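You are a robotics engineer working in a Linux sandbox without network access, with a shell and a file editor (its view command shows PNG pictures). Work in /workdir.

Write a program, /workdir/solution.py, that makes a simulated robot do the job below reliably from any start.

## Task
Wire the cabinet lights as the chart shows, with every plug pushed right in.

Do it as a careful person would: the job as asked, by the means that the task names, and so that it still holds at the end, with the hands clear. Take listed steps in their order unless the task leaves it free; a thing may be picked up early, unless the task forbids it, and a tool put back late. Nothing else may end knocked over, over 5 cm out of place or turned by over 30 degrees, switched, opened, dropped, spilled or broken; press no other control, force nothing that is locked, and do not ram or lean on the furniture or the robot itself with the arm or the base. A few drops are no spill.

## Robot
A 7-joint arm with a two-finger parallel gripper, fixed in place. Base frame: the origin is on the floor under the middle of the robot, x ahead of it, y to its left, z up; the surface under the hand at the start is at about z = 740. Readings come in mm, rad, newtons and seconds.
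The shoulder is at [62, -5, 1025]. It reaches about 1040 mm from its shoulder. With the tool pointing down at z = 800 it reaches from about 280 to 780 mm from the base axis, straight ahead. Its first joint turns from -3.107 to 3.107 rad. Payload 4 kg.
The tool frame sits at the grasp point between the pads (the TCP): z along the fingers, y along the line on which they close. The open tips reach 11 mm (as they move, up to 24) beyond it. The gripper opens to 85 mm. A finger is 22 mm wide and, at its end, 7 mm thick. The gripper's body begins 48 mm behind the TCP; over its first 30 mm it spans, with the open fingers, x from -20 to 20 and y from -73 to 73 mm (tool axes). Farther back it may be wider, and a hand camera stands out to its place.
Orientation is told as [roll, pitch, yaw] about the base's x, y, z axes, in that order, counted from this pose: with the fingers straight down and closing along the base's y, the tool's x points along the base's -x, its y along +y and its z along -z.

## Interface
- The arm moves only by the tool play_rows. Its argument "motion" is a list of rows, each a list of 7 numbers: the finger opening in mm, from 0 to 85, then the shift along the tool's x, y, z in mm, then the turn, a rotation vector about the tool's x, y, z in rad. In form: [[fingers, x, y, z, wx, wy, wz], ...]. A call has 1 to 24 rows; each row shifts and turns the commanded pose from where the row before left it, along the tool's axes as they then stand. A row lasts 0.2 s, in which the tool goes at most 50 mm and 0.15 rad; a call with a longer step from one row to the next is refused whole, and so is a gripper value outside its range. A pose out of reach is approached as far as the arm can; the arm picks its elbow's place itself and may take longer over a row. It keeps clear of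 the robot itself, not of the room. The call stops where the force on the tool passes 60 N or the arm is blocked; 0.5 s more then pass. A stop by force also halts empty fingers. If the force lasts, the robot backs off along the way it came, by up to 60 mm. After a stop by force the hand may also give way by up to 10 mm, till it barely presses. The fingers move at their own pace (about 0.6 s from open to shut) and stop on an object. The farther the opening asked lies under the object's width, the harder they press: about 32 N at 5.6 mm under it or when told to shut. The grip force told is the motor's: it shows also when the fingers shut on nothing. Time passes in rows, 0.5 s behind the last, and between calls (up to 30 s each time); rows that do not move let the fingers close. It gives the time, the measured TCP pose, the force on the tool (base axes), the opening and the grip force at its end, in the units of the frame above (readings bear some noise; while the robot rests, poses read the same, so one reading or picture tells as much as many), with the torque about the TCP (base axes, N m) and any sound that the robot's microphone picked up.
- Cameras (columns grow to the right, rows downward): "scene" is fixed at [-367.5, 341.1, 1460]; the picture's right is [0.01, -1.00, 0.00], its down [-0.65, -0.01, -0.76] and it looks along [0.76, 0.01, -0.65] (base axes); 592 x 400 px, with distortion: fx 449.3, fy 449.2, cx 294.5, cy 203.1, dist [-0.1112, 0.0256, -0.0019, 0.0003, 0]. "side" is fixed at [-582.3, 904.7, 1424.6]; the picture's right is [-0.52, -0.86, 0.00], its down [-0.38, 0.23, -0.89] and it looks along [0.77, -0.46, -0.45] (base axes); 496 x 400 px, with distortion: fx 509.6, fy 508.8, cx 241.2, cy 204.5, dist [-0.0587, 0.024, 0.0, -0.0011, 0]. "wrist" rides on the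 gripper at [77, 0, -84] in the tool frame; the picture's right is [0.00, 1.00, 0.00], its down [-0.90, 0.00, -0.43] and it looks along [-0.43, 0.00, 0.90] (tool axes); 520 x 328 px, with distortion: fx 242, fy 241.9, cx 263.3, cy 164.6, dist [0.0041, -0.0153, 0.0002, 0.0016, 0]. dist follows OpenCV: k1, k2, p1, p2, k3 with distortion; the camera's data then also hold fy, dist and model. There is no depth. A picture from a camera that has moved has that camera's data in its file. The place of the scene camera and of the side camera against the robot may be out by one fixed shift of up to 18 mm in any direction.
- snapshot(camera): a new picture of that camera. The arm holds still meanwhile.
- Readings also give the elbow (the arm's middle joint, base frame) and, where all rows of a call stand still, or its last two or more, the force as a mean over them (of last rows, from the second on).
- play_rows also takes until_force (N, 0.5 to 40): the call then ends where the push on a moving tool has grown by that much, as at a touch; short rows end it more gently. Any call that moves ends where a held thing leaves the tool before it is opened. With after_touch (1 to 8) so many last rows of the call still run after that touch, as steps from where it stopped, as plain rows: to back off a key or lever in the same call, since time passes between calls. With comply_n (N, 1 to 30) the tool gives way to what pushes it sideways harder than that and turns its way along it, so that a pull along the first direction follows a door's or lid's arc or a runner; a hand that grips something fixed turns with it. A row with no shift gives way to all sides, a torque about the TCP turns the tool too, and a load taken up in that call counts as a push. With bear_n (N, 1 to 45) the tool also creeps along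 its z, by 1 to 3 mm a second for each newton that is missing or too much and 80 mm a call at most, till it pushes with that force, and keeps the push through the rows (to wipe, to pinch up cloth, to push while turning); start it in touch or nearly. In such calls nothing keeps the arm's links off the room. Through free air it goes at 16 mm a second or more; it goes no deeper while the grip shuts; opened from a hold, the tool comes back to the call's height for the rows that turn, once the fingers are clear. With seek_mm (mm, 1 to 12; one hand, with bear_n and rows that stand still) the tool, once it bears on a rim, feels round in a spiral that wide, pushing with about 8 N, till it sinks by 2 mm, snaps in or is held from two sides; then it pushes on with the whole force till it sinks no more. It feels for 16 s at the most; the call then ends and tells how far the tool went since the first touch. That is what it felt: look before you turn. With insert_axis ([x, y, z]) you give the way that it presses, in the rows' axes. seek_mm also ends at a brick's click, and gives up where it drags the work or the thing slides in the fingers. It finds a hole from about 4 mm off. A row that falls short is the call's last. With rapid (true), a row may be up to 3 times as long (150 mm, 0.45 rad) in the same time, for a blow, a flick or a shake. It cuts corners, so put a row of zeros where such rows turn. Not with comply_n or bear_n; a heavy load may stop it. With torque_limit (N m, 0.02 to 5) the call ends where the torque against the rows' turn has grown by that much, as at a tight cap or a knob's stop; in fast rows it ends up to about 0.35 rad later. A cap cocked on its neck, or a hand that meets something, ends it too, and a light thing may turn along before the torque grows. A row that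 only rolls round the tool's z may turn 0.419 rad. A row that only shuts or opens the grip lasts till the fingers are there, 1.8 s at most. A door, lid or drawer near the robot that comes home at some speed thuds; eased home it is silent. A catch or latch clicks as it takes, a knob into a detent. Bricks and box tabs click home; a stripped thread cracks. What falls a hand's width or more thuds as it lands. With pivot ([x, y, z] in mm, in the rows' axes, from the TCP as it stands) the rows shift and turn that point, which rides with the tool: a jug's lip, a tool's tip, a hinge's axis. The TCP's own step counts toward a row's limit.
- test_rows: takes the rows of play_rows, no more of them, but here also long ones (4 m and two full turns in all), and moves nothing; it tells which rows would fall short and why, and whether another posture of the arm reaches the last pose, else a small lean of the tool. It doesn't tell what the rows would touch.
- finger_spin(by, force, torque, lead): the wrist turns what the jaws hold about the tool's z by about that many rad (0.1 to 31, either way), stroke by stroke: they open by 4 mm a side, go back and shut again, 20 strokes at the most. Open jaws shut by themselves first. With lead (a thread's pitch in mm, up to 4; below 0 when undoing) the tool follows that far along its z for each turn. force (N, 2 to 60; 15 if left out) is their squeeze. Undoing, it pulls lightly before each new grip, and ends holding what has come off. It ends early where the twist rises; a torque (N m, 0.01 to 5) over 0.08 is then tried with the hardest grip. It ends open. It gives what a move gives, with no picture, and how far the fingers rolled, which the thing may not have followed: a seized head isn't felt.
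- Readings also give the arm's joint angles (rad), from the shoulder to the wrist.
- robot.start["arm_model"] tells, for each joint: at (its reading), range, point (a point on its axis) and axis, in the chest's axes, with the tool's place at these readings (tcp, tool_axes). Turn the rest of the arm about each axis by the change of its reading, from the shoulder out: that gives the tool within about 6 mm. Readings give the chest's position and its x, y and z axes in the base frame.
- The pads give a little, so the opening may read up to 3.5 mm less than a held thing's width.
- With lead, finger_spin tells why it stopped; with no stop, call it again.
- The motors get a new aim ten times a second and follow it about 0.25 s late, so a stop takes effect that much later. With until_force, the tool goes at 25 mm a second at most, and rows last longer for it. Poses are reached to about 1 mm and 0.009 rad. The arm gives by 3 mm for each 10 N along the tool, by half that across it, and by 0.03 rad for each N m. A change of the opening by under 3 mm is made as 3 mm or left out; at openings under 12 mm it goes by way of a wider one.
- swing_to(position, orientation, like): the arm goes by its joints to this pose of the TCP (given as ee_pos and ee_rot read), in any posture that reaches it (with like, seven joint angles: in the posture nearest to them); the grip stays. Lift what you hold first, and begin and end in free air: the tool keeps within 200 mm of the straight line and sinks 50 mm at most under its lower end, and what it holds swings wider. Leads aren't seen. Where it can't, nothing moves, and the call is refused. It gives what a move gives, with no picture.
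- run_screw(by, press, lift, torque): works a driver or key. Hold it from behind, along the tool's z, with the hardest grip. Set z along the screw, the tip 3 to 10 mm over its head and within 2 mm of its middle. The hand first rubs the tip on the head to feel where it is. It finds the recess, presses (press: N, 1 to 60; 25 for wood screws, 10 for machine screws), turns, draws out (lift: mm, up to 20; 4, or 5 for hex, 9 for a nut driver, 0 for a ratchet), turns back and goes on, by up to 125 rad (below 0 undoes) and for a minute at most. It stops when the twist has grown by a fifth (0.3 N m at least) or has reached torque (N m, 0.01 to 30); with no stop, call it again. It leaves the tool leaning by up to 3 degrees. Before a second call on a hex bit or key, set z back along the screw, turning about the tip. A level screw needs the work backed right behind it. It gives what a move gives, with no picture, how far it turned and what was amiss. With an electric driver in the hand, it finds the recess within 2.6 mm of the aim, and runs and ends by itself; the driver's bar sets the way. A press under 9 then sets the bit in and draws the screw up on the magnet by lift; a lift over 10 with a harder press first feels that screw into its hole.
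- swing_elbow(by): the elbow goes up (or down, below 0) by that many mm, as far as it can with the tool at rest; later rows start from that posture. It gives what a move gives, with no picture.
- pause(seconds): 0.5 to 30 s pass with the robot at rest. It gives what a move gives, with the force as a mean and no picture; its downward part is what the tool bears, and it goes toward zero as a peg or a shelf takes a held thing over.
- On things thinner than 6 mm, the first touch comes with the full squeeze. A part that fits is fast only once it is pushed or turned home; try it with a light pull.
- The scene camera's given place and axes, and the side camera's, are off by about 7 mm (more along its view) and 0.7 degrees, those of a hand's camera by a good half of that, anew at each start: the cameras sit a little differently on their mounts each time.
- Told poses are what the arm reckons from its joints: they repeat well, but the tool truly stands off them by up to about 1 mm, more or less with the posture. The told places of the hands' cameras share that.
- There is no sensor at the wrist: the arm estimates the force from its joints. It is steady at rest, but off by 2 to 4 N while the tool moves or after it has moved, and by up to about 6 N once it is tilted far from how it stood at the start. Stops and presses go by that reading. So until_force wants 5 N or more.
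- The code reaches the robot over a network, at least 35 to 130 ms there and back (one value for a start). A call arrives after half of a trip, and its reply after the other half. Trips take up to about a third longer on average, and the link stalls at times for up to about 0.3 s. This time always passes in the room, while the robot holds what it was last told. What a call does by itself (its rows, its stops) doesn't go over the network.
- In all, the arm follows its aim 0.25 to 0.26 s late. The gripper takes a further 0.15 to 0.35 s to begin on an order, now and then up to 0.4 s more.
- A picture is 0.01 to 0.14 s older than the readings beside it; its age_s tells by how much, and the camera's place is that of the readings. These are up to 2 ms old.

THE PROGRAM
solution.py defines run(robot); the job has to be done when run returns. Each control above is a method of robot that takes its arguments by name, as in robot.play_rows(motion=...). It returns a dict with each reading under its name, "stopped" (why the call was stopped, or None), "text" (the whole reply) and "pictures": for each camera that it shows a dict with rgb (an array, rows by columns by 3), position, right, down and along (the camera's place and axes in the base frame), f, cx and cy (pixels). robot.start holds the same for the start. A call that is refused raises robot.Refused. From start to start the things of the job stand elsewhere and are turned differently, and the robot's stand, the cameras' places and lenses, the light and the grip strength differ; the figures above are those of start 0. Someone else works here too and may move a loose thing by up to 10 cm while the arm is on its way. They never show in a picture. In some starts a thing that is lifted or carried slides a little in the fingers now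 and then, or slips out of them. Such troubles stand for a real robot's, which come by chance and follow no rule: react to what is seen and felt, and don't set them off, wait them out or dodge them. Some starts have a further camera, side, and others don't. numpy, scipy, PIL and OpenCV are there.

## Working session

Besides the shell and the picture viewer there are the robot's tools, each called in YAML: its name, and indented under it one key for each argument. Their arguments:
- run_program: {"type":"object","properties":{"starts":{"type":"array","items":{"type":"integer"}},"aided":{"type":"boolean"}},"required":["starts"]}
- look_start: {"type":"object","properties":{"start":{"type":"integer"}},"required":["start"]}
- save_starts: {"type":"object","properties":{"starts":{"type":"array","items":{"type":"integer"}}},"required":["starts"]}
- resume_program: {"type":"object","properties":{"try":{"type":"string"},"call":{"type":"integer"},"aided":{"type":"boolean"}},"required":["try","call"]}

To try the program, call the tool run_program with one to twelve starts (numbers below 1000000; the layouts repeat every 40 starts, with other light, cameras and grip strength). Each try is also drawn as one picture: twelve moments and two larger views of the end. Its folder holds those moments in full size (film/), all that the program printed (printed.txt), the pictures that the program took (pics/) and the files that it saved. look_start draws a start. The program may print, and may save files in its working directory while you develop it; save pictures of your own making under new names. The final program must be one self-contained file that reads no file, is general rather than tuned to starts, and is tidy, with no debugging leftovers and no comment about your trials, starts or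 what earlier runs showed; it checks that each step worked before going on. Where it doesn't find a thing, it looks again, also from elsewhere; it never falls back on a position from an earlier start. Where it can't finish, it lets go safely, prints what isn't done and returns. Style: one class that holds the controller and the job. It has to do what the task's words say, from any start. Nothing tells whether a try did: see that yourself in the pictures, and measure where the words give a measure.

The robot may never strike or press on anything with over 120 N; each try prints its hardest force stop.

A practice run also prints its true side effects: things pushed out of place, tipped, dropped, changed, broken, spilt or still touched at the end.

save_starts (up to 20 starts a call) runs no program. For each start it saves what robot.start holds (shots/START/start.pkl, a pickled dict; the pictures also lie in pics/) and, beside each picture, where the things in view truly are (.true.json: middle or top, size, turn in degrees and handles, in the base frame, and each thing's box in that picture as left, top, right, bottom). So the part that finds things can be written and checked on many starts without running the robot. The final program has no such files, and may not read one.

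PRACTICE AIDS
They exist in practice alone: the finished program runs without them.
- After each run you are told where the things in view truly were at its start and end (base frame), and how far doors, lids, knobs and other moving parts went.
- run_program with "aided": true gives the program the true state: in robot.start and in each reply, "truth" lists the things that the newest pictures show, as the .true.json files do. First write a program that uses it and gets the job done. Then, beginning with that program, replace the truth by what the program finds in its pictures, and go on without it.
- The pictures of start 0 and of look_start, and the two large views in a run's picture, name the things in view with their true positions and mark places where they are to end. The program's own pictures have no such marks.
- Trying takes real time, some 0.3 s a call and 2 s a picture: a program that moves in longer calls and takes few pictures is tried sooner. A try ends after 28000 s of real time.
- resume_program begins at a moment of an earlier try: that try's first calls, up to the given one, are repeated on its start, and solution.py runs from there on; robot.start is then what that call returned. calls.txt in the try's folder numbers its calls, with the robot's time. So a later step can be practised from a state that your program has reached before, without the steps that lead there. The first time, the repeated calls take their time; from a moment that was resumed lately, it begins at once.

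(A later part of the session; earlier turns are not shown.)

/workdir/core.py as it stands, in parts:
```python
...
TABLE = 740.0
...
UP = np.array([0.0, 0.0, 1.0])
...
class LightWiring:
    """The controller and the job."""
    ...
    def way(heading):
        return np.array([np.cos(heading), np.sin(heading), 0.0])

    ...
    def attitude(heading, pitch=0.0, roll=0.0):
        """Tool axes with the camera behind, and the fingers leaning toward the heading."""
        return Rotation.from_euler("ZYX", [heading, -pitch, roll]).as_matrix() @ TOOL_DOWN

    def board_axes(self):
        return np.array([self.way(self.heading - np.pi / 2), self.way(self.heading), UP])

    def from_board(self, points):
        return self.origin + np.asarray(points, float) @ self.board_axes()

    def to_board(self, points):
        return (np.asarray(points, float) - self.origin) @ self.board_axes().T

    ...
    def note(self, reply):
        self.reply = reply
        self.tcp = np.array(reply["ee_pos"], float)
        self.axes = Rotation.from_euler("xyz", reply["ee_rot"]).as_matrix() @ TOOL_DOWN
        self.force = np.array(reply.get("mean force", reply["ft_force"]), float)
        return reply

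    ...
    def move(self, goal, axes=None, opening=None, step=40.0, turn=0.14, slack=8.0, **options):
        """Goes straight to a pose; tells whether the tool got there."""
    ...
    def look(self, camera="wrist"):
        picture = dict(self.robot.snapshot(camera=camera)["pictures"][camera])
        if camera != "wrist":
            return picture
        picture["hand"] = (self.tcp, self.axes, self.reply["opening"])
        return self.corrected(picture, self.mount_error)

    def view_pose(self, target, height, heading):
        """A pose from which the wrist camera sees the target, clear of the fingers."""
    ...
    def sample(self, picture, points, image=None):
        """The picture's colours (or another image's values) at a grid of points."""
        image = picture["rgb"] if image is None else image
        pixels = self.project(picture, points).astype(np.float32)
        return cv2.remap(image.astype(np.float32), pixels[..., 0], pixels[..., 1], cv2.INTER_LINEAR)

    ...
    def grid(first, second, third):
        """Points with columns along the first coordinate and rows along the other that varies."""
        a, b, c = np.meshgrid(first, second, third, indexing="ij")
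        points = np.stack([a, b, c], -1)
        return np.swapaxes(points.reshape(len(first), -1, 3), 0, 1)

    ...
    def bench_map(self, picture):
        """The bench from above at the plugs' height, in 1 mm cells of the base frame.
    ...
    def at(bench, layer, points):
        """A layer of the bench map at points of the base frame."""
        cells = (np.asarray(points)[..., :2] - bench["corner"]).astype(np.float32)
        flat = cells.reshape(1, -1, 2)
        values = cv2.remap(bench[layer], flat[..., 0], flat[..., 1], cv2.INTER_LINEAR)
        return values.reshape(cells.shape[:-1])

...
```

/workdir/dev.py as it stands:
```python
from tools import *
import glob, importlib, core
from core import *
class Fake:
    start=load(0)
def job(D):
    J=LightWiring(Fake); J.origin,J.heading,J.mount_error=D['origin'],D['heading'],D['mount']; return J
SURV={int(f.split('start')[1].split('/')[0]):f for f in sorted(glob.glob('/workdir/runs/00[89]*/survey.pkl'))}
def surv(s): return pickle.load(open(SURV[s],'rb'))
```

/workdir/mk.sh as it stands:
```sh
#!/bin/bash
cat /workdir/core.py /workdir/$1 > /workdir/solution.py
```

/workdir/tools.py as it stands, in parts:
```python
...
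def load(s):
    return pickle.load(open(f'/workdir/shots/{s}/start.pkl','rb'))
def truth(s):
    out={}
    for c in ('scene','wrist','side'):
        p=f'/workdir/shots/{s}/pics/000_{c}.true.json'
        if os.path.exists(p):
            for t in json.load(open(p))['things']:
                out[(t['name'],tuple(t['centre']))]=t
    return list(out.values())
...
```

run_program:
  starts: [0]
  aided: true

```text
start 0: the program ran to its end; ended at 76 s after 68 calls; force stops 0; side effects: none; picture: runs/012_start0/film.png
truly, at the start (base frame, mm): black light lead middle [165.0, 384.0, 743.0]; black light plug middle [187.0, 499.0, 747.0], turned -22.0 degrees; black light plug middle [228.0, 482.0, 747.0], turned -22.0 degrees; grey light lead middle [638.0, 120.0, 743.0]; grey light plug middle [708.0, 213.0, 747.0], turned -48.0 degrees; grey light plug middle [737.0, 180.0, 747.0], turned -48.0 degrees; white light lead middle [185.0, 526.0, 743.0]; white light plug middle [264.0, 583.0, 747.0], turned -38.0 degrees; white light plug middle [299.0, 557.0, 747.0], turned -38.0 degrees; white light lead middle [638.0, 8.0, 743.0]; white light plug middle [700.0, 106.0, 747.0], turned -43.0 degrees; white light plug middle [732.0, 76.0, 747.0], turned -43.0 degrees; white light lead middle [777.0, -72.0, 743.0]; white light plug middle [827.0, 33.0, 747.0], turned -37.0 degrees; white light plug middle [863.0, 6.0, 747.0], turned -37.0 degrees; wiring chart middle [557.0, 614.0, 873.0], turned -46.0 degrees
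truly, at the end (base frame, mm): black light lead middle [175.0, 334.0, 753.0]; black light plug middle [226.0, 417.0, 789.0], turned -45.0 degrees; black light plug middle [214.0, 450.0, 747.0], turned -16.0 degrees; grey light lead middle [638.0, 120.0, 743.0]; grey light plug middle [708.0, 213.0, 747.0], turned -48.0 degrees; grey light plug middle [737.0, 180.0, 747.0], turned -48.0 degrees; white light lead middle [187.0, 523.0, 743.0]; white light plug middle [264.0, 583.0, 747.0], turned -38.0 degrees; white light plug middle [302.0, 558.0, 747.0], turned -40.0 degrees; white light lead middle [638.0, 8.0, 743.0]; white light plug middle [700.0, 106.0, 747.0], turned -43.0 degrees; white light plug middle [732.0, 76.0, 747.0], turned -43.0 degrees; white light lead middle [777.0, -72.0, 743.0]; white light plug middle [827.0, 33.0, 747.0], turned -37.0 degrees; white light plug middle [863.0, 6.0, 747.0], turned -37.0 degrees; wiring chart middle [557.0, 614.0, 873.0], turned -46.0 degrees
1,  7.88e+02]), -45.0), (array([-40.2,  14.5, 747. ]), -23.0)]
state [240.12594988602615, 431.3000170237253, 0.0] 0.7841348708999638 [-1.5075827130959125, 1.6357894373991613, 3.316426443508359, 0.0009655269385847414, -0.003020714009306394, 0.008079418829351266] [213.2219689087514, 404.4639255129548, 808.5000000000001]
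-28.0 [ 6.000e-01 -2.790e+01  8.085e+02] [-1.5  0.4 -0.1] [-0.05 -0.29 -0.03] None None None
-27.0 [ 5.000e-01 -2.710e+01  8.086e+02] [-1.1  1.1  0.3] [-0.27 -0.28 -0.02] None None None
-26.0 [ 6.000e-01 -2.600e+01  8.086e+02] [-1.1  0.9 -1.6] [-0.25 -0.24  0.  ] None None None
-25.0 [ 6.000e-01 -2.600e+01  8.086e+02] [-1.1  0.8 -1.6] [-0.22 -0.26  0.  ] None None None
-24.0 [ 3.000e-01 -2.430e+01  8.086e+02] [-1.4  0.8 -0.6] [-0.19 -0.26 -0.12] None None None
-23.0 [ 6.000e-01 -2.290e+01  8.086e+02] [-1.8  1.  -0.2] [-0.21 -0.27 -0.07] None None None
-22.0 [ 4.000e-01 -2.220e+01  8.085e+02] [-1.6  0.5 -0.6] [ 0.01 -0.19 -0.13] None None None
-21.0 [ 4.000e-01 -2.070e+01  8.087e+02] [-0.9  0.1  0.5] [ 0.06 -0.2  -0.04] None None None
-20.0 [ 4.000e-01 -2.070e+01  8.086e+02] [-0.9  0.1  0.4] [ 0.04 -0.18 -0.04] None None None
-19.0 [ 2.000e-01 -1.950e+01  8.087e+02] [-1.7  0.6 -0.3] [-0.14 -0.26 -0.1 ] None None None
-18.0 [ 4.000e-01 -1.850e+01  8.091e+02] [-0.8 -1.4  1.2] [-0.16 -0.28 -0.14] None None None
-17.0 [ 4.000e-01 -1.810e+01  8.091e+02] [-1.2 -1.3  0.3] [-0.28 -0.11 -0.15] None None None
-16.0 [ 4.000e-01 -1.810e+01  8.092e+02] [-1.2 -1.7  0.3] [-0.28 -0.09 -0.14] None None None
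-15.0 [ 5.000e-01 -1.720e+01  8.092e+02] [-1.3 -4.1  0.4] [-0.19 -0.17 -0.12] None None None
-14.0 [ 5.000e-01 -1.710e+01  8.092e+02] [-1.2 -5.   0.7] [-0.2  -0.18 -0.12] None None None
-13.0 [ 4.000e-01 -1.660e+01  8.091e+02] [-1.5 -6.   1.6] [-0.34 -0.03 -0.08] None None None
-12.0 [ 4.000e-01 -1.640e+01  8.091e+02] [-1.3 -7.1  2. ] [-0.32  0.   -0.07] None None None
-11.0 [ 5.00e-01 -1.56e+01  8.09e+02] [-0.  -9.1  2.5] [-0.12  0.08  0.01] None None None
time_s: 73.3
ee_pos: [229.4, 419.9, 809.0]
ee_rot: [-0.003, 0.011, 0.785]
ft_force: [-6.4, -6.4, 2.6]
mean force: [-6.45, -6.37, 2.47]
moment: [-0.12, 0.08, 0.01]
opening: 13.9
gripper_force: 31.3
joint angles: [0.588, 0.929, -1.019, 1.772, -2.215, -1.019, -1.194]
elbow: [341.8, 178.0, 1280.9]
chest position: [-0.2, -0.4, 1024.7]
chest axes: [[1.0, 0.0, 0.0002], [0.0, 1.0, 0.0002], [-0.0002, -0.0002, 1.0]]
[(array([ 1.00e-01, -2.01e+01,  7.89e+02]), -45.0, 90), (array([-31.7,  -5.3, 747. ]), -16.0, 90)]
```

```bash
cd /workdir && head -8 runs/012_start0/printed.txt; cat runs/012_start0/calls.txt | cut -c1-150 | sed -n 15,40p; python3 -c "
from dev import *
D=pickle.load(open('runs/012_start0/survey.pkl','rb'))
grid([p['rgb'][::-1,::-1] for p in D['pics'].values()],2,'tmp/a.png',1.8)"
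```

```text
fit 22 [0.25 0.37 0.71] [ 2.40123e+02  4.31300e+02  7.84000e-01 -1.50800e+00  1.64200e+00
  3.31600e+00  1.00000e-03 -3.00000e-03  8.00000e-03]
fit 22 [0.25 0.37 0.71] [ 2.40126e+02  4.31300e+02  7.84000e-01 -1.50800e+00  1.63600e+00
  3.31600e+00  1.00000e-03 -3.00000e-03  8.00000e-03]
q [-0.574, 0.88, -1.26, 2.042, -2.0, -0.824, -0.496]
{'at': array([188.52955652, 503.68929133, 747.        ]), 'heading': np.float64(1.2244618651154853), 'score': np.float32(0.7889931), 'light': np.float32(-0.7158596), 'colour': 'black'} [187.0, 499.0, 747.0] -22.0
14.5 31.5
[(array([ 2.00e-01, -4.27e+01,  7.88e+02]), -45.0), (array([-40.2,  14.5, 747. ]), -23.0)]
15 27.7 s snapshot
16 29.4 s play_rows
17 32.6 s play_rows
18 32.6 s snapshot
19 34.5 s play_rows
20 35.9 s play_rows
21 37.2 s play_rows
22 37.3 s snapshot
23 38.3 s play_rows
24 39.5 s play_rows
25 40.4 s play_rows
26 40.5 s snapshot
27 40.5 s snapshot
28 41.3 s play_rows
29 42.4 s pause
30 43.1 s play_rows
31 44.2 s pause
32 44.9 s play_rows
33 46.0 s pause
34 46.7 s play_rows
35 47.8 s pause
36 48.5 s play_rows
37 49.6 s pause
38 50.4 s play_rows
39 51.4 s pause
40 52.2 s play_rows
```

View /workdir/tmp/a.png

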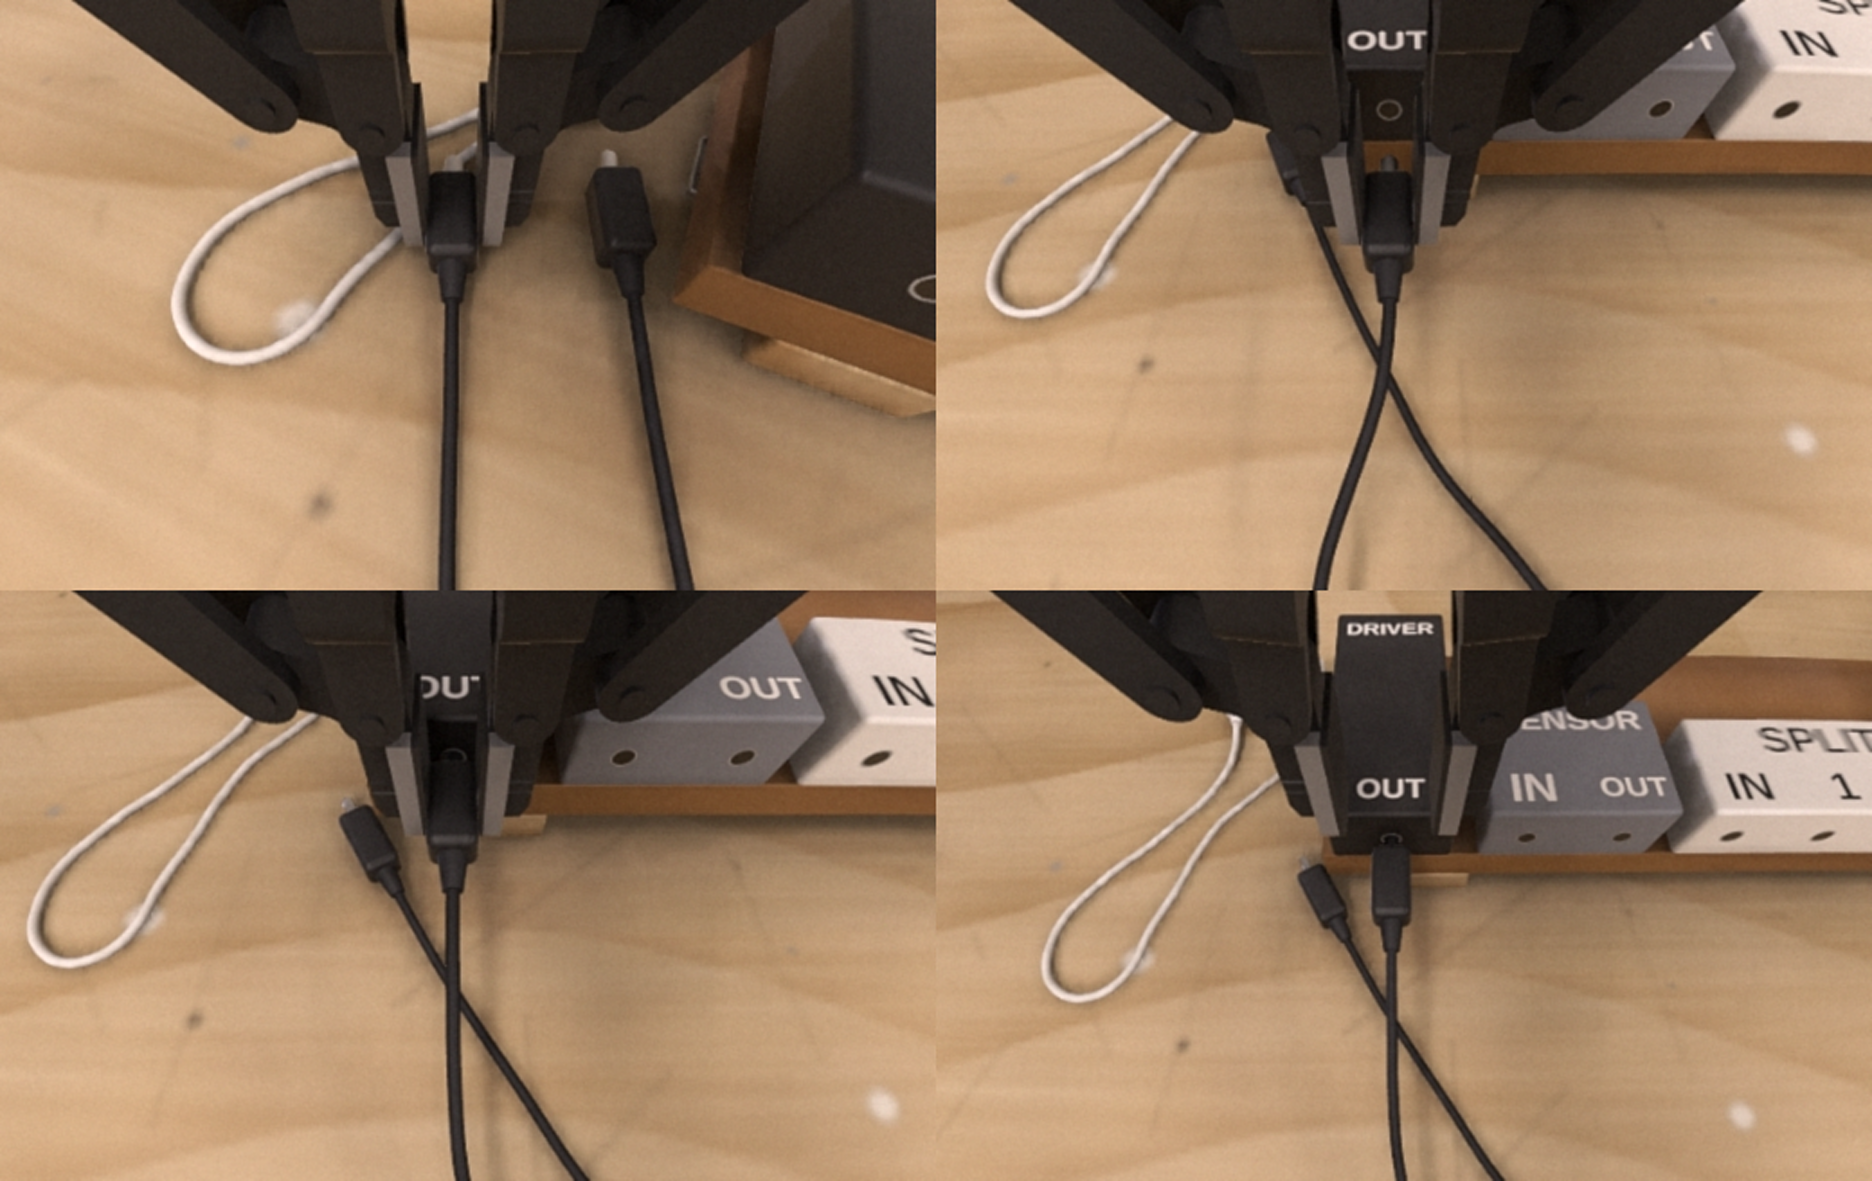

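```bash
cd /workdir && cat > t_ins2.py <<'EOF'

import pickle
np.set_printoptions(suppress=True)
def run(robot):
    J=LightWiring(robot)
    J.origin=np.array([240.126,431.3,0]);J.heading=0.78413;J.opening=0
    R=J.attitude(J.heading); J.aim=J.from_board([0,-38,808.5]); J.aim_axes=R
    def tr(): return [(J.to_board(t['centre']).round(1),t['yaw'],t['tilt']) for t in robot.snapshot(camera='scene')['truth'] if 'black light plug' in t['name']][0]
    pics={}
    for d in np.arange(-22,12,2.0):
        J.move(J.from_board([0,d,808.5]),R,slack=40); r=J.reply; J.note(robot.pause(seconds=0.5))
        print(d,J.to_board(J.tcp).round(1),(J.board_axes()@J.force).round(1),np.round(J.reply['moment'],2),np.round(J.reply['ee_rot'],3),r['stopped'],[k for k in list(r)+list(J.reply) if 'sound' in k or 'hear' in k], tr() if d%4==0 else '')
        if abs(J.force).max()>45: break
    pics['home']=J.look()
    J.move(J.tcp,slack=40); print(tr())
    J.move(J.aim,opening=24);J.move(J.aim+40*UP,step=10);pics['after']=J.look();print(tr())
    pickle.dump(dict(origin=J.origin,heading=J.heading,mount=J.mount_error,pics=pics),open('survey.pkl','wb'))
EOF
./mk.sh t_ins2.py
```

```text
(no output)
```

resume_program:
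  try: "012_start0"
  call: 27
  aided: true

```text
start 0: the program ran to its end; ended at 75 s after 49 calls; force stops 0; side effects: none; picture: runs/013_start0/film.png
truly, at the start (base frame, mm): black light lead middle [165.0, 384.0, 743.0]; black light plug middle [187.0, 499.0, 747.0], turned -22.0 degrees; black light plug middle [228.0, 482.0, 747.0], turned -22.0 degrees; grey light lead middle [638.0, 120.0, 743.0]; grey light plug middle [708.0, 213.0, 747.0], turned -48.0 degrees; grey light plug middle [737.0, 180.0, 747.0], turned -48.0 degrees; white light lead middle [185.0, 526.0, 743.0]; white light plug middle [264.0, 583.0, 747.0], turned -38.0 degrees; white light plug middle [299.0, 557.0, 747.0], turned -38.0 degrees; white light lead middle [638.0, 8.0, 743.0]; white light plug middle [700.0, 106.0, 747.0], turned -43.0 degrees; white light plug middle [732.0, 76.0, 747.0], turned -43.0 degrees; white light lead middle [777.0, -72.0, 743.0]; white light plug middle [827.0, 33.0, 747.0], turned -37.0 degrees; white light plug middle [863.0, 6.0, 747.0], turned -37.0 degrees; wiring chart middle [557.0, 614.0, 873.0], turned -46.0 degrees
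truly, at the end (base frame, mm): black light lead middle [177.0, 339.0, 753.0]; black light plug middle [229.0, 420.0, 789.0], turned -45.0 degrees; black light plug middle [216.0, 455.0, 747.0], turned -16.0 degrees; grey light lead middle [638.0, 120.0, 743.0]; grey light plug middle [708.0, 213.0, 747.0], turned -48.0 degrees; grey light plug middle [737.0, 180.0, 747.0], turned -48.0 degrees; white light lead middle [187.0, 523.0, 743.0]; white light plug middle [264.0, 583.0, 747.0], turned -38.0 degrees; white light plug middle [302.0, 558.0, 747.0], turned -40.0 degrees; white light lead middle [638.0, 8.0, 743.0]; white light plug middle [700.0, 106.0, 747.0], turned -43.0 degrees; white light plug middle [732.0, 76.0, 747.0], turned -43.0 degrees; white light lead middle [777.0, -72.0, 743.0]; white light plug middle [827.0, 33.0, 747.0], turned -37.0 degrees; white light plug middle [863.0, 6.0, 747.0], turned -37.0 degrees; wiring chart middle [557.0, 614.0, 873.0], turned -46.0 degrees
-22.0 [  0.7 -22.6 809. ] [-1.3  0.5  0.2] [ 0.02 -0.26 -0.02] [-0.002  0.     0.784] None [] 
-20.0 [  0.  -20.5 809. ] [-1.4  0.1  0.7] [-0.07 -0.26  0.07] [-0.002  0.     0.784] None [] (array([ -0.6, -25.1, 789. ]), -45.0, 90)
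-18.0 [  0.5 -18.8 809. ] [-1.7 -0.9 -1. ] [-0.1  -0.19 -0.01] [-0.002  0.001  0.784] None [] 
-16.0 [  0.5 -17.5 808.8] [-1.8 -2.6 -0.2] [-0.01 -0.17  0.02] [-0.002  0.003  0.784] None [] (array([  0.9, -22.2, 789. ]), -45.0, 90)
-14.0 [  0.5 -17.1 808.9] [-1.4 -4.1  0.8] [-0.15 -0.13  0.07] [-0.003  0.005  0.785] None [] 
-12.0 [  0.5 -16.4 809.2] [-1.1 -7.5  1.6] [-0.07 -0.24 -0.06] [-0.004  0.009  0.785] None [] (array([  0.2, -21.5, 789. ]), -45.0, 90)
-10.0 [  0.3 -15.6 809.2] [ -1.3 -10.4   2.9] [-0.19 -0.26 -0.12] [-0.003  0.011  0.787] None [] 
-8.0 [  0.2 -14.9 809.2] [ -0.4 -13.8   5.9] [-0.16 -0.34 -0.12] [-0.005  0.013  0.787] None [] (array([  0.9, -19.4, 789. ]), -45.0, 89)
-6.0 [  0.4 -14.3 809.3] [  0.3 -16.2   6.9] [-0.25 -0.14 -0.14] [-0.005  0.016  0.787] None [] 
-4.0 [  0.4 -13.9 809.3] [  0.2 -17.5   8. ] [-0.4   0.03 -0.11] [-0.007  0.019  0.787] None [] (array([  0.1, -18.7, 789. ]), -45.0, 89)
-2.0 [  0.5 -13.5 809.3] [  0.4 -19.6   8.8] [-0.46  0.01 -0.02] [-0.007  0.023  0.789] None [] 
0.0 [  0.6 -10.5 809.1] [ -0.6 -20.8   7.2] [-0.43 -0.35  0.  ] [-0.007  0.021  0.787] None ['heard'] (array([  0.1, -15.9, 789. ]), -45.0, 89)
2.0 [  0.5 -10.4 809.1] [ -0.1 -24.    8.1] [-0.38 -0.35 -0.02] [-0.007  0.021  0.787] None [] 
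4.0 [  0.5 -10.4 809.1] [  0.2 -26.7   8.8] [-0.38 -0.36 -0.04] [-0.007  0.023  0.787] None [] (array([  0.1, -15.9, 789. ]), -45.0, 89)
6.0 [  0.6 -10.3 809.1] [  1.  -32.2  10.2] [-0.31 -0.44 -0.08] [-0.007  0.024  0.789] None [] 
8.0 [  0.6 -10.3 809.1] [  1.5 -35.   10.9] [-0.46 -0.47 -0.08] [-0.007  0.024  0.789] None [] (array([  0.1, -15.9, 789. ]), -45.0, 89)
10.0 [  0.6 -10.3 809.1] [  2.3 -38.6  11.9] [-0.2  -0.54 -0.01] [-0.009  0.026  0.789] None [] 
(array([  0.1, -15.9, 789. ]), -45.0, 90)
(array([  0.1, -15.9, 789. ]), -45.0, 90)
```

```bash
cd /workdir
cat > t_ins3.py <<'EOF'

import pickle
np.set_printoptions(suppress=True)
def run(robot):
    J=LightWiring(robot)
    J.origin=np.array([240.126,431.3,0]);J.heading=0.78413;J.opening=0
    R=J.attitude(J.heading); J.aim=J.from_board([0,-38,808.5]); J.aim_axes=R
    def tr(): return [(J.to_board(t['centre']).round(1),t['yaw'],t['tilt']) for t in robot.snapshot(camera='scene')['truth'] if 'black light plug' in t['name']][0]
    for s,z in [(0,0),(1,0),(2,0),(3,0),(4,0),(-1,0),(-2,0),(-3,0),(0,1),(0,2),(0,3),(0,4),(0,-1),(0,-2),(0,-3),(6,0)]:
        J.move(J.from_board([s,-28,809.3+z]),R,slack=40); a=J.to_board(J.tcp)
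        J.move(J.from_board([s,-10,809.3+z]),R,step=3,slack=40); J.note(robot.pause(seconds=0.5))
        print(s,z,a.round(1),J.to_board(J.tcp).round(1),(J.board_axes()@J.force).round(1),np.round(J.reply['ee_rot'],3))
        J.move(J.from_board([s,-28,809.3+z]),R,step=5,slack=40)
    print(tr(),J.to_board(J.tcp).round(1))
    J.move(J.from_board([0,-28,809.3]),R,slack=40)
    J.move(J.from_board([0,10,809.3]),R,step=4,slack=40,until_force=40); print(J.reply['text'])
EOF
./mk.sh t_ins3.py
```

```text
(no output)
```

resume_program:
  try: "012_start0"
  call: 27
  aided: true

```text
start 0: the program ran to its end; ended at 125 s after 67 calls; force stops 0; side effects: cl black lead a is still touched; picture: runs/014_start0/film.png
truly, at the start (base frame, mm): black light lead middle [165.0, 384.0, 743.0]; black light plug middle [187.0, 499.0, 747.0], turned -22.0 degrees; black light plug middle [228.0, 482.0, 747.0], turned -22.0 degrees; grey light lead middle [638.0, 120.0, 743.0]; grey light plug middle [708.0, 213.0, 747.0], turned -48.0 degrees; grey light plug middle [737.0, 180.0, 747.0], turned -48.0 degrees; white light lead middle [185.0, 526.0, 743.0]; white light plug middle [264.0, 583.0, 747.0], turned -38.0 degrees; white light plug middle [299.0, 557.0, 747.0], turned -38.0 degrees; white light lead middle [638.0, 8.0, 743.0]; white light plug middle [700.0, 106.0, 747.0], turned -43.0 degrees; white light plug middle [732.0, 76.0, 747.0], turned -43.0 degrees; white light lead middle [777.0, -72.0, 743.0]; white light plug middle [827.0, 33.0, 747.0], turned -37.0 degrees; white light plug middle [863.0, 6.0, 747.0], turned -37.0 degrees; wiring chart middle [557.0, 614.0, 873.0], turned -46.0 degrees
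truly, at the end (base frame, mm): black light lead middle [175.0, 333.0, 755.0]; black light plug middle [229.0, 420.0, 790.0], turned -45.0 degrees; black light plug middle [212.0, 445.0, 747.0], turned -15.0 degrees; grey light lead middle [638.0, 120.0, 743.0]; grey light plug middle [708.0, 213.0, 747.0], turned -48.0 degrees; grey light plug middle [737.0, 180.0, 747.0], turned -48.0 degrees; white light lead middle [187.0, 523.0, 743.0]; white light plug middle [264.0, 583.0, 747.0], turned -38.0 degrees; white light plug middle [302.0, 558.0, 747.0], turned -40.0 degrees; white light lead middle [638.0, 8.0, 743.0]; white light plug middle [700.0, 106.0, 747.0], turned -43.0 degrees; white light plug middle [732.0, 76.0, 747.0], turned -43.0 degrees; white light lead middle [777.0, -72.0, 743.0]; white light plug middle [827.0, 33.0, 747.0], turned -37.0 degrees; white light plug middle [863.0, 6.0, 747.0], turned -37.0 degrees; wiring chart middle [557.0, 614.0, 873.0], turned -46.0 degrees
0 0 [  0.7 -27.9 809. ] [  0.4 -15.7 809.4] [ -0.3 -10.6   3.4] [-0.005  0.012  0.787]
1 0 [  1.4 -28.5 808.8] [  0.4 -15.6 809.1] [-1.4 -9.7  3.2] [-0.003  0.012  0.787]
2 0 [  2.9 -27.8 809.6] [  0.5 -15.6 809.2] [ -3.1 -10.4   2.2] [0.    0.012 0.789]
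3 0 [  2.6 -27.7 809.1] [  0.7 -15.4 809.3] [-4.  -9.6  1.5] [0.002 0.012 0.791]
4 0 [  4.1 -28.3 808.9] [  4.5 -18.8 809.3] [  0.8 -16.3   3.8] [-0.007  0.019  0.787]
-1 0 [ -0.6 -27.9 808.9] [  0.2 -15.4 809.2] [  1.4 -10.4   1.5] [-0.007  0.012  0.785]
-2 0 [ -1.5 -27.9 809.7] [  0.2 -15.4 809.2] [  3.4 -10.    4.8] [-0.009  0.012  0.782]
-3 0 [ -2.5 -27.7 809.1] [  0.3 -15.2 809.3] [  3.8 -10.1   2.3] [-0.01   0.014  0.78 ]
0 1 [  0.4 -27.7 810.1] [  0.4 -15.1 809.3] [  0.5 -10.4   0.4] [-0.005  0.014  0.786]
0 2 [  0.3 -27.6 811.3] [  0.6 -15.4 809.7] [ -0.4 -10.1  -0.6] [-0.004  0.016  0.786]
0 3 [  0.4 -27.5 813. ] [  0.6 -15.1 809.8] [ -0.9 -10.   -1.2] [-0.005  0.017  0.785]
0 4 [  0.2 -27.  813. ] [  0.5 -15.2 810.5] [-1.2 -9.8 -2.5] [-0.003  0.019  0.786]
0 -1 [  0.4 -26.7 808.1] [  0.6 -15.1 810.1] [  0.4 -11.4   5.6] [-0.005  0.013  0.785]
0 -2 [  0.4 -26.9 807.8] [  0.3 -17.3 808.2] [  1.4 -17.7   6.9] [-0.007  0.021  0.787]
0 -3 [  0.7 -26.2 806.4] [  0.5 -18.5 807.1] [  2.5 -17.9   7.2] [-0.007  0.021  0.787]
6 0 [  6.3 -26.  809.9] [  6.  -18.5 809.4] [  1.5 -17.1   3.9] [-0.005  0.021  0.787]
(array([  6.5, -30.7, 789. ]), -45.0, 88) [  6.2 -26.  809.2]
time_s: 125.1
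ee_pos: [232.9, 423.6, 810.0]
ee_rot: [-0.003, 0.014, 0.787]
ft_force: [-1.1, -3.0, 1.6]
moment: [-0.06, -0.12, 0.08]
opening: 13.9
gripper_force: 31.8
joint angles: [0.593, 0.929, -1.009, 1.752, -2.232, -1.025, -1.168]
elbow: [341.2, 180.1, 1281.1]
joints allow a turn about the tool's z of: [2.443, -4.538]
chest position: [-0.0, -0.3, 1024.7]
chest axes: [[1.0, 0.0, 0.0], [0.0, 1.0, 0.0001], [0.0, -0.0001, 1.0]]
heard: snap
stopped in row 10: the force on the tool changed by as much as was asked; the commanded pose now lies on the row's line, as far along as the tool got
```

```bash
cd /workdir
cat > tmp/v1.py <<'EOF'
import sys; sys.path.insert(0,'/workdir')
from dev import *
ims=[];X={'b':[],'g':[],'w':[]}
for s in SURV:
    D=surv(s);J=job(D);T=[t for t in truth(s) if 'plug' in t['name']]
    row=[]
    for k,p in enumerate(D['pics']):
        if p['position'][2]>990: continue
        b=J.bench_map(p)
        for t in T:
            h=np.radians(t['yaw']+90);u,v=J.way(h),J.way(h+np.pi/2)
            a,c=np.mgrid[36:-44:-.5,22:-22:-.5]
            P=np.array(t['centre'])+a[...,None]*u+c[...,None]*v
            if J.at(b,'seen',P[20:-20,25:-25]).min()<.99: continue
            row.append((t['name'][0],J.sample(p,P).astype(np.uint8),J.at(b,'pale',P),J.at(b,'light',P)))
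    for col in 'bgw':
        r=[x for x in row if x[0]==col]
        if r: ims.append((col,np.vstack([r[0][1],np.dstack([(r[0][2]*255).astype(np.uint8)]*3)])))
ims.sort(key=lambda x:x[0])
grid([i[1] for i in ims],16,'tmp/a.png',1.3)
EOF
python3 tmp/v1.py
```

```text
(no output)
```

View /workdir/tmp/a.png

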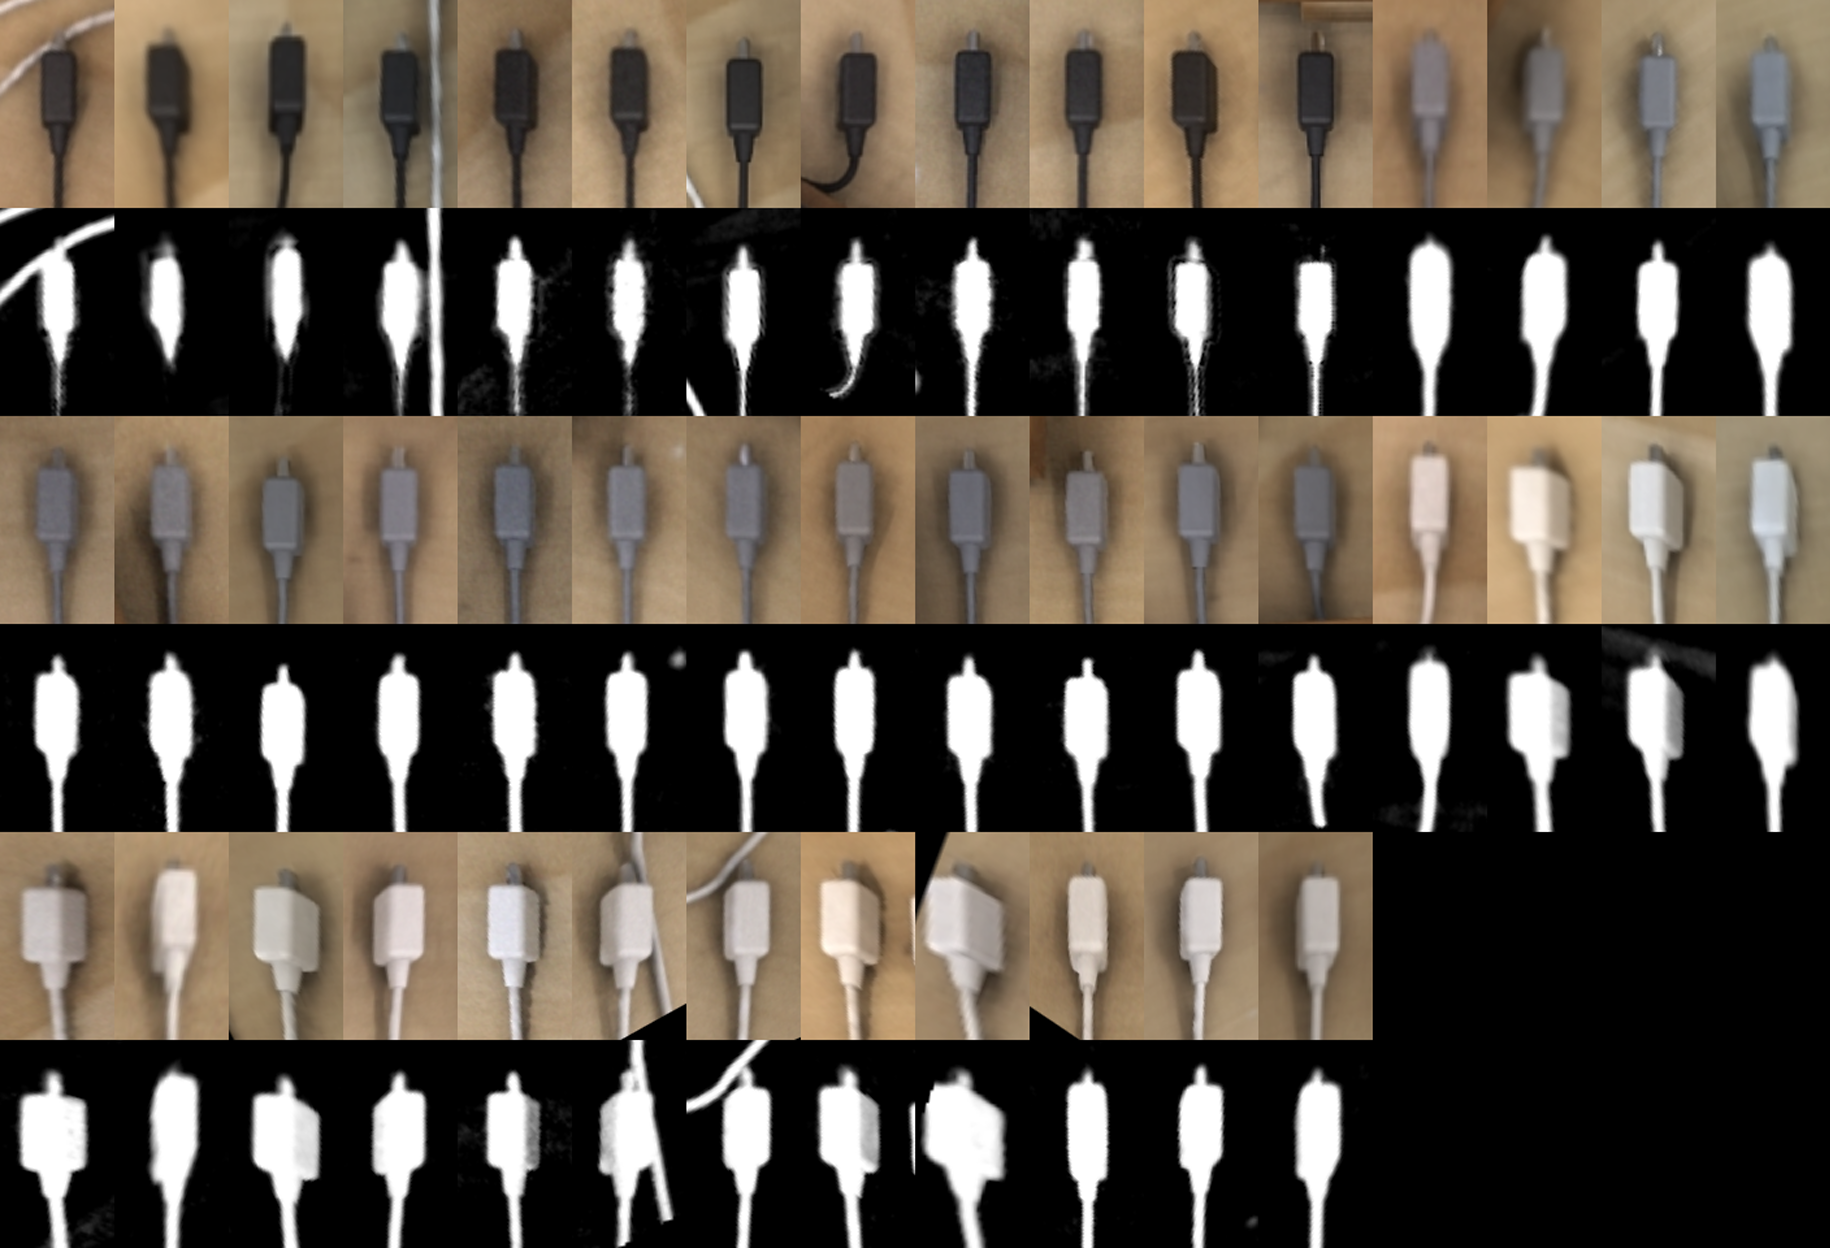

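```bash
cd /workdir && cat > t_hang.py <<'EOF'

import pickle,time
np.set_printoptions(suppress=True)
def run(robot):
    J=LightWiring(robot)
    J.origin=np.array([240.126,431.3,0]);J.heading=0.78413;J.opening=0
    J.mount_error=np.array([-1.5076,1.6358,3.3164,0.00097,-0.00302,0.00808])
    R=J.attitude(J.heading); J.aim=J.from_board([0,-38,808.5]); J.aim_axes=R
    pics={}
    def tr(w,tag=''):
        T=[t for t in robot.snapshot(camera='scene')['truth'] if w in t['name'] and 'plug' in t['name']]
        print(tag,J.to_board(J.tcp).round(),J.force.round(1),J.reply['opening'],np.round(J.reply['joint angles'],1),[(*J.to_board(t['centre']).round().tolist(),(t['yaw']+45+180)%360-180,t['tilt']) for t in T]); return T
    J.move(J.from_board([0,-28,810]));J.move(J.from_board([0,10,810]),step=4,slack=40,until_force=40)
    J.move(J.aim,opening=24);J.move(J.aim+120*UP)
    T=tr('grey')[0]
    h=np.radians(T['yaw']+90); g=np.array(T['centre'])-4*J.way(h); g[2]=767
    J.move(g+120*UP,J.attitude(h),30);J.move(g,step=20);J.move(g,opening=0);pics['grasp']=J.look()
    J.move(g+100*UP);tr('grey','up')
    J.move(J.from_board([520,-90,1100]),J.attitude(J.heading));tr('grey','corner')
    J.move(J.from_board([520,-90,1200]));tr('grey','hang');pics['hang']=J.look()
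    J.move(J.from_board([380,-100,1200]));tr('grey','over');J.note(robot.pause(seconds=.6));tr('grey');J.note(robot.pause(seconds=2));tr('grey')
    J.move(J.from_board([380,-100,1180]),step=10);tr('grey')
    J.move(J.from_board([340,-100,1130]),step=20);tr('grey')
    J.move(J.from_board([129,-80,830]),step=30);tr('grey','down')
    J.move(J.from_board([129,-36,810]),step=30);pics['front']=J.look()
    J.move(J.from_board([129,10,810]),step=4,slack=40,until_force=40);print(J.reply.get('heard'))
    J.move(J.aim,opening=24);J.move(J.aim+120*UP);tr('grey','in')
    J.move(*J.view_pose(J.from_board([250,-90,TABLE]),300,J.heading));pics['over']=J.look()
    # cord grasp on the first right white
    T=tr('white'); a=np.array([574.,-39,742]);b=np.array([685.,90,747]);g=a*.7+b*.3;h=np.arctan2(*(b-a)[1::-1]);g[2]=765
    J.move(*J.view_pose(g,200,h));pics['cord']=J.look()
    pickle.dump(dict(origin=J.origin,heading=J.heading,mount=J.mount_error,pics=pics),open('survey.pkl','wb'))
    bench=J.bench_map(pics['cord']);o=np.arange(-15,15.1,.5);v=J.at(bench,'pale',g+o[:,None]*J.way(h+np.pi/2));off=(o*v).sum()/v.sum();print('off',off)
    g=g+off*J.way(h+np.pi/2)
    J.move(g+40*UP,J.attitude(h),16);J.move(g,step=10);J.move(g,opening=0);pics['cordgrasp']=J.look();tr('white','grasp')
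    J.move(g+100*UP);tr('white');pics['cordup']=J.look()
    J.move(J.from_board([520,-40,1080]));tr('white')
    J.move(J.from_board([520,-190,790]),step=25);tr('white');J.move(J.aim,opening=30);J.move(J.aim+100*UP)
    J.move(*J.view_pose(J.from_board([500,-60,TABLE]),300,J.heading));pics['end']=J.look()
    pickle.dump(dict(origin=J.origin,heading=J.heading,mount=J.mount_error,pics=pics),open('survey.pkl','wb'))
EOF
./mk.sh t_hang.py
```

```text
(no output)
```

resume_program:
  try: "012_start0"
  call: 27
  aided: true

```text
start 0: the program ran to its end; ended at 96 s after 55 calls; force stops 0; side effects: none; picture: runs/015_start0/film.png
truly, at the start (base frame, mm): black light lead middle [165.0, 384.0, 743.0]; black light plug middle [187.0, 499.0, 747.0], turned -22.0 degrees; black light plug middle [228.0, 482.0, 747.0], turned -22.0 degrees; grey light lead middle [638.0, 120.0, 743.0]; grey light plug middle [708.0, 213.0, 747.0], turned -48.0 degrees; grey light plug middle [737.0, 180.0, 747.0], turned -48.0 degrees; white light lead middle [185.0, 526.0, 743.0]; white light plug middle [264.0, 583.0, 747.0], turned -38.0 degrees; white light plug middle [299.0, 557.0, 747.0], turned -38.0 degrees; white light lead middle [638.0, 8.0, 743.0]; white light plug middle [700.0, 106.0, 747.0], turned -43.0 degrees; white light plug middle [732.0, 76.0, 747.0], turned -43.0 degrees; white light lead middle [777.0, -72.0, 743.0]; white light plug middle [827.0, 33.0, 747.0], turned -37.0 degrees; white light plug middle [863.0, 6.0, 747.0], turned -37.0 degrees; wiring chart middle [557.0, 614.0, 873.0], turned -46.0 degrees
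truly, at the end (base frame, mm): black light lead middle [177.0, 336.0, 754.0]; black light plug middle [229.0, 420.0, 789.0], turned -45.0 degrees; black light plug middle [214.0, 450.0, 747.0], turned -16.0 degrees; grey light lead middle [261.0, 185.0, 749.0]; grey light plug middle [322.0, 330.0, 789.0], turned -45.0 degrees; grey light plug middle [377.0, 72.0, 747.0], turned -114.0 degrees; white light lead middle [187.0, 523.0, 743.0]; white light plug middle [264.0, 583.0, 747.0], turned -38.0 degrees; white light plug middle [302.0, 558.0, 747.0], turned -40.0 degrees; white light lead middle [497.0, -70.0, 743.0]; white light plug middle [571.0, 28.0, 747.0], turned -56.0 degrees; white light plug middle [564.0, -10.0, 748.0], turned -94.0 degrees; white light lead middle [777.0, -72.0, 743.0]; white light plug middle [827.0, 33.0, 747.0], turned -37.0 degrees; white light plug middle [863.0, 6.0, 747.0], turned -37.0 degrees
7 -1.3  0.7 -2.4 -2.1  0.4] [(519.0, -87.0, 1180.0, 0.0, 90), (518.0, -110.0, 801.0, -172.0, 8)]
over [ 378. -101. 1201.] [-0.3  1.2  0.1] 13.9 [-0.5  0.4 -1.4  1.1 -2.7 -1.9  0.1] [(379.0, -97.0, 1179.0, 0.0, 90), (292.0, -176.0, 811.0, -177.0, 16)]
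 [ 379. -101. 1201.] [-0.4  1.3  0.1] 13.9 [-0.5  0.4 -1.4  1.1 -2.7 -1.9  0.1] [(379.0, -97.0, 1179.0, 0.0, 90), (331.0, -167.0, 803.0, -176.0, 10)]
 [ 379. -101. 1201.] [-0.4  1.3  0.2] 13.9 [-0.5  0.4 -1.4  1.1 -2.7 -1.9  0.1] [(379.0, -97.0, 1179.0, 0.0, 90), (371.0, -158.0, 800.0, -172.0, 3)]
 [ 379. -101. 1181.] [-0.2  1.3 -0.4] 13.9 [-0.6  0.4 -1.4  1.2 -2.7 -1.8  0.1] [(379.0, -97.0, 1159.0, 0.0, 90), (377.0, -157.0, 780.0, -172.0, 3)]
 [ 339. -101. 1131.] [-0.4  1.   1.3] 13.9 [-0.6  0.4 -1.4  1.4 -2.7 -1.6  0. ] [(339.0, -97.0, 1109.0, 0.0, 90), (369.0, -161.0, 762.0, -171.0, 26)]
down [129. -81. 829.] [ 0.3  1.1 -1. ] 13.9 [ 0.3  0.7 -0.9  2.1 -2.4 -0.8 -0.9] [(130.0, -77.0, 807.0, 0.0, 90), (353.0, -165.0, 747.0, -62.0, 90)]
snap
in [130. -15. 931.] [ 0.9  1.2 -0.2] 24.1 [ 0.3  0.6 -1.   1.7 -2.6 -1.2 -0.7] [(130.0, -14.0, 789.0, 0.0, 90), (351.0, -157.0, 747.0, -69.0, 90)]
 [ 250. -107.  956.] [ 0.9  2.4 -0.4] 24.1 [-0.4  0.4 -1.3  2.  -2.7 -1.1 -0.3] [(-91.0, 124.0, 747.0, 7.0, 90), (-46.0, 133.0, 747.0, 5.0, 90), (555.0, 96.0, 747.0, 2.0, 90), (599.0, 97.0, 747.0, 2.0, 90), (696.0, 134.0, 747.0, 8.0, 90)]
off 7.483231524583699
grasp [557. -45. 764.] [-0.3  1.6  0.2] 2.6 [-0.4  1.1 -0.9  1.5 -2.2 -1.   0.2] [(-91.0, 124.0, 747.0, 7.0, 90), (-46.0, 133.0, 747.0, 5.0, 90), (555.0, 96.0, 747.0, 1.0, 90), (599.0, 97.0, 747.0, 2.0, 90), (696.0, 134.0, 747.0, 8.0, 90), (741.0, 141.0, 747.0, 8.0, 90)]
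 [557. -45. 865.] [ 0.3  2.4 -1.6] 2.6 [-0.5  0.9 -1.   1.4 -2.3 -1.2  0.3] [(-91.0, 124.0, 747.0, 7.0, 90), (-46.0, 133.0, 747.0, 5.0, 90), (554.0, 62.0, 759.0, -65.0, 39), (605.0, 93.0, 747.0, -69.0, 90), (696.0, 134.0, 747.0, 8.0, 90), (741.0, 141.0, 747.0, 8.0, 90)]
 [ 521.  -40. 1078.] [-0.6  2.1  0.3] 2.6 [-0.4  0.7 -1.1  1.  -2.5 -1.7  0.4] [(-91.0, 124.0, 747.0, 7.0, 90), (-46.0, 133.0, 747.0, 5.0, 90), (515.0, 9.0, 936.0, -81.0, 8), (531.0, -50.0, 810.0, -86.0, 5), (696.0, 134.0, 747.0, 8.0, 90), (741.0, 141.0, 747.0, 8.0, 90)]
 [ 520. -189.  789.] [-0.7  0.7 -0.3] 2.6 [-0.8  0.9 -0.9  1.9 -2.2 -0.9  0.2] [(-91.0, 124.0, 747.0, 7.0, 90), (-46.0, 133.0, 747.0, 5.0, 90), (518.0, -51.0, 749.0, 2.0, 90), (540.0, -82.0, 747.0, -47.0, 88), (696.0, 134.0, 747.0, 8.0, 90), (741.0, 141.0, 747.0, 8.0, 90)]
```

```bash
cd /workdir; python3 -c "
from dev import *
D=pickle.load(open('runs/015_start0/survey.pkl','rb'));print(list(D['pics']))
grid([p['rgb'][::-1,::-1] for p in D['pics'].values()],3,'tmp/a.png',1.2)"
```

```text
['grasp', 'hang', 'front', 'over', 'cord', 'cordgrasp', 'cordup', 'end']
```

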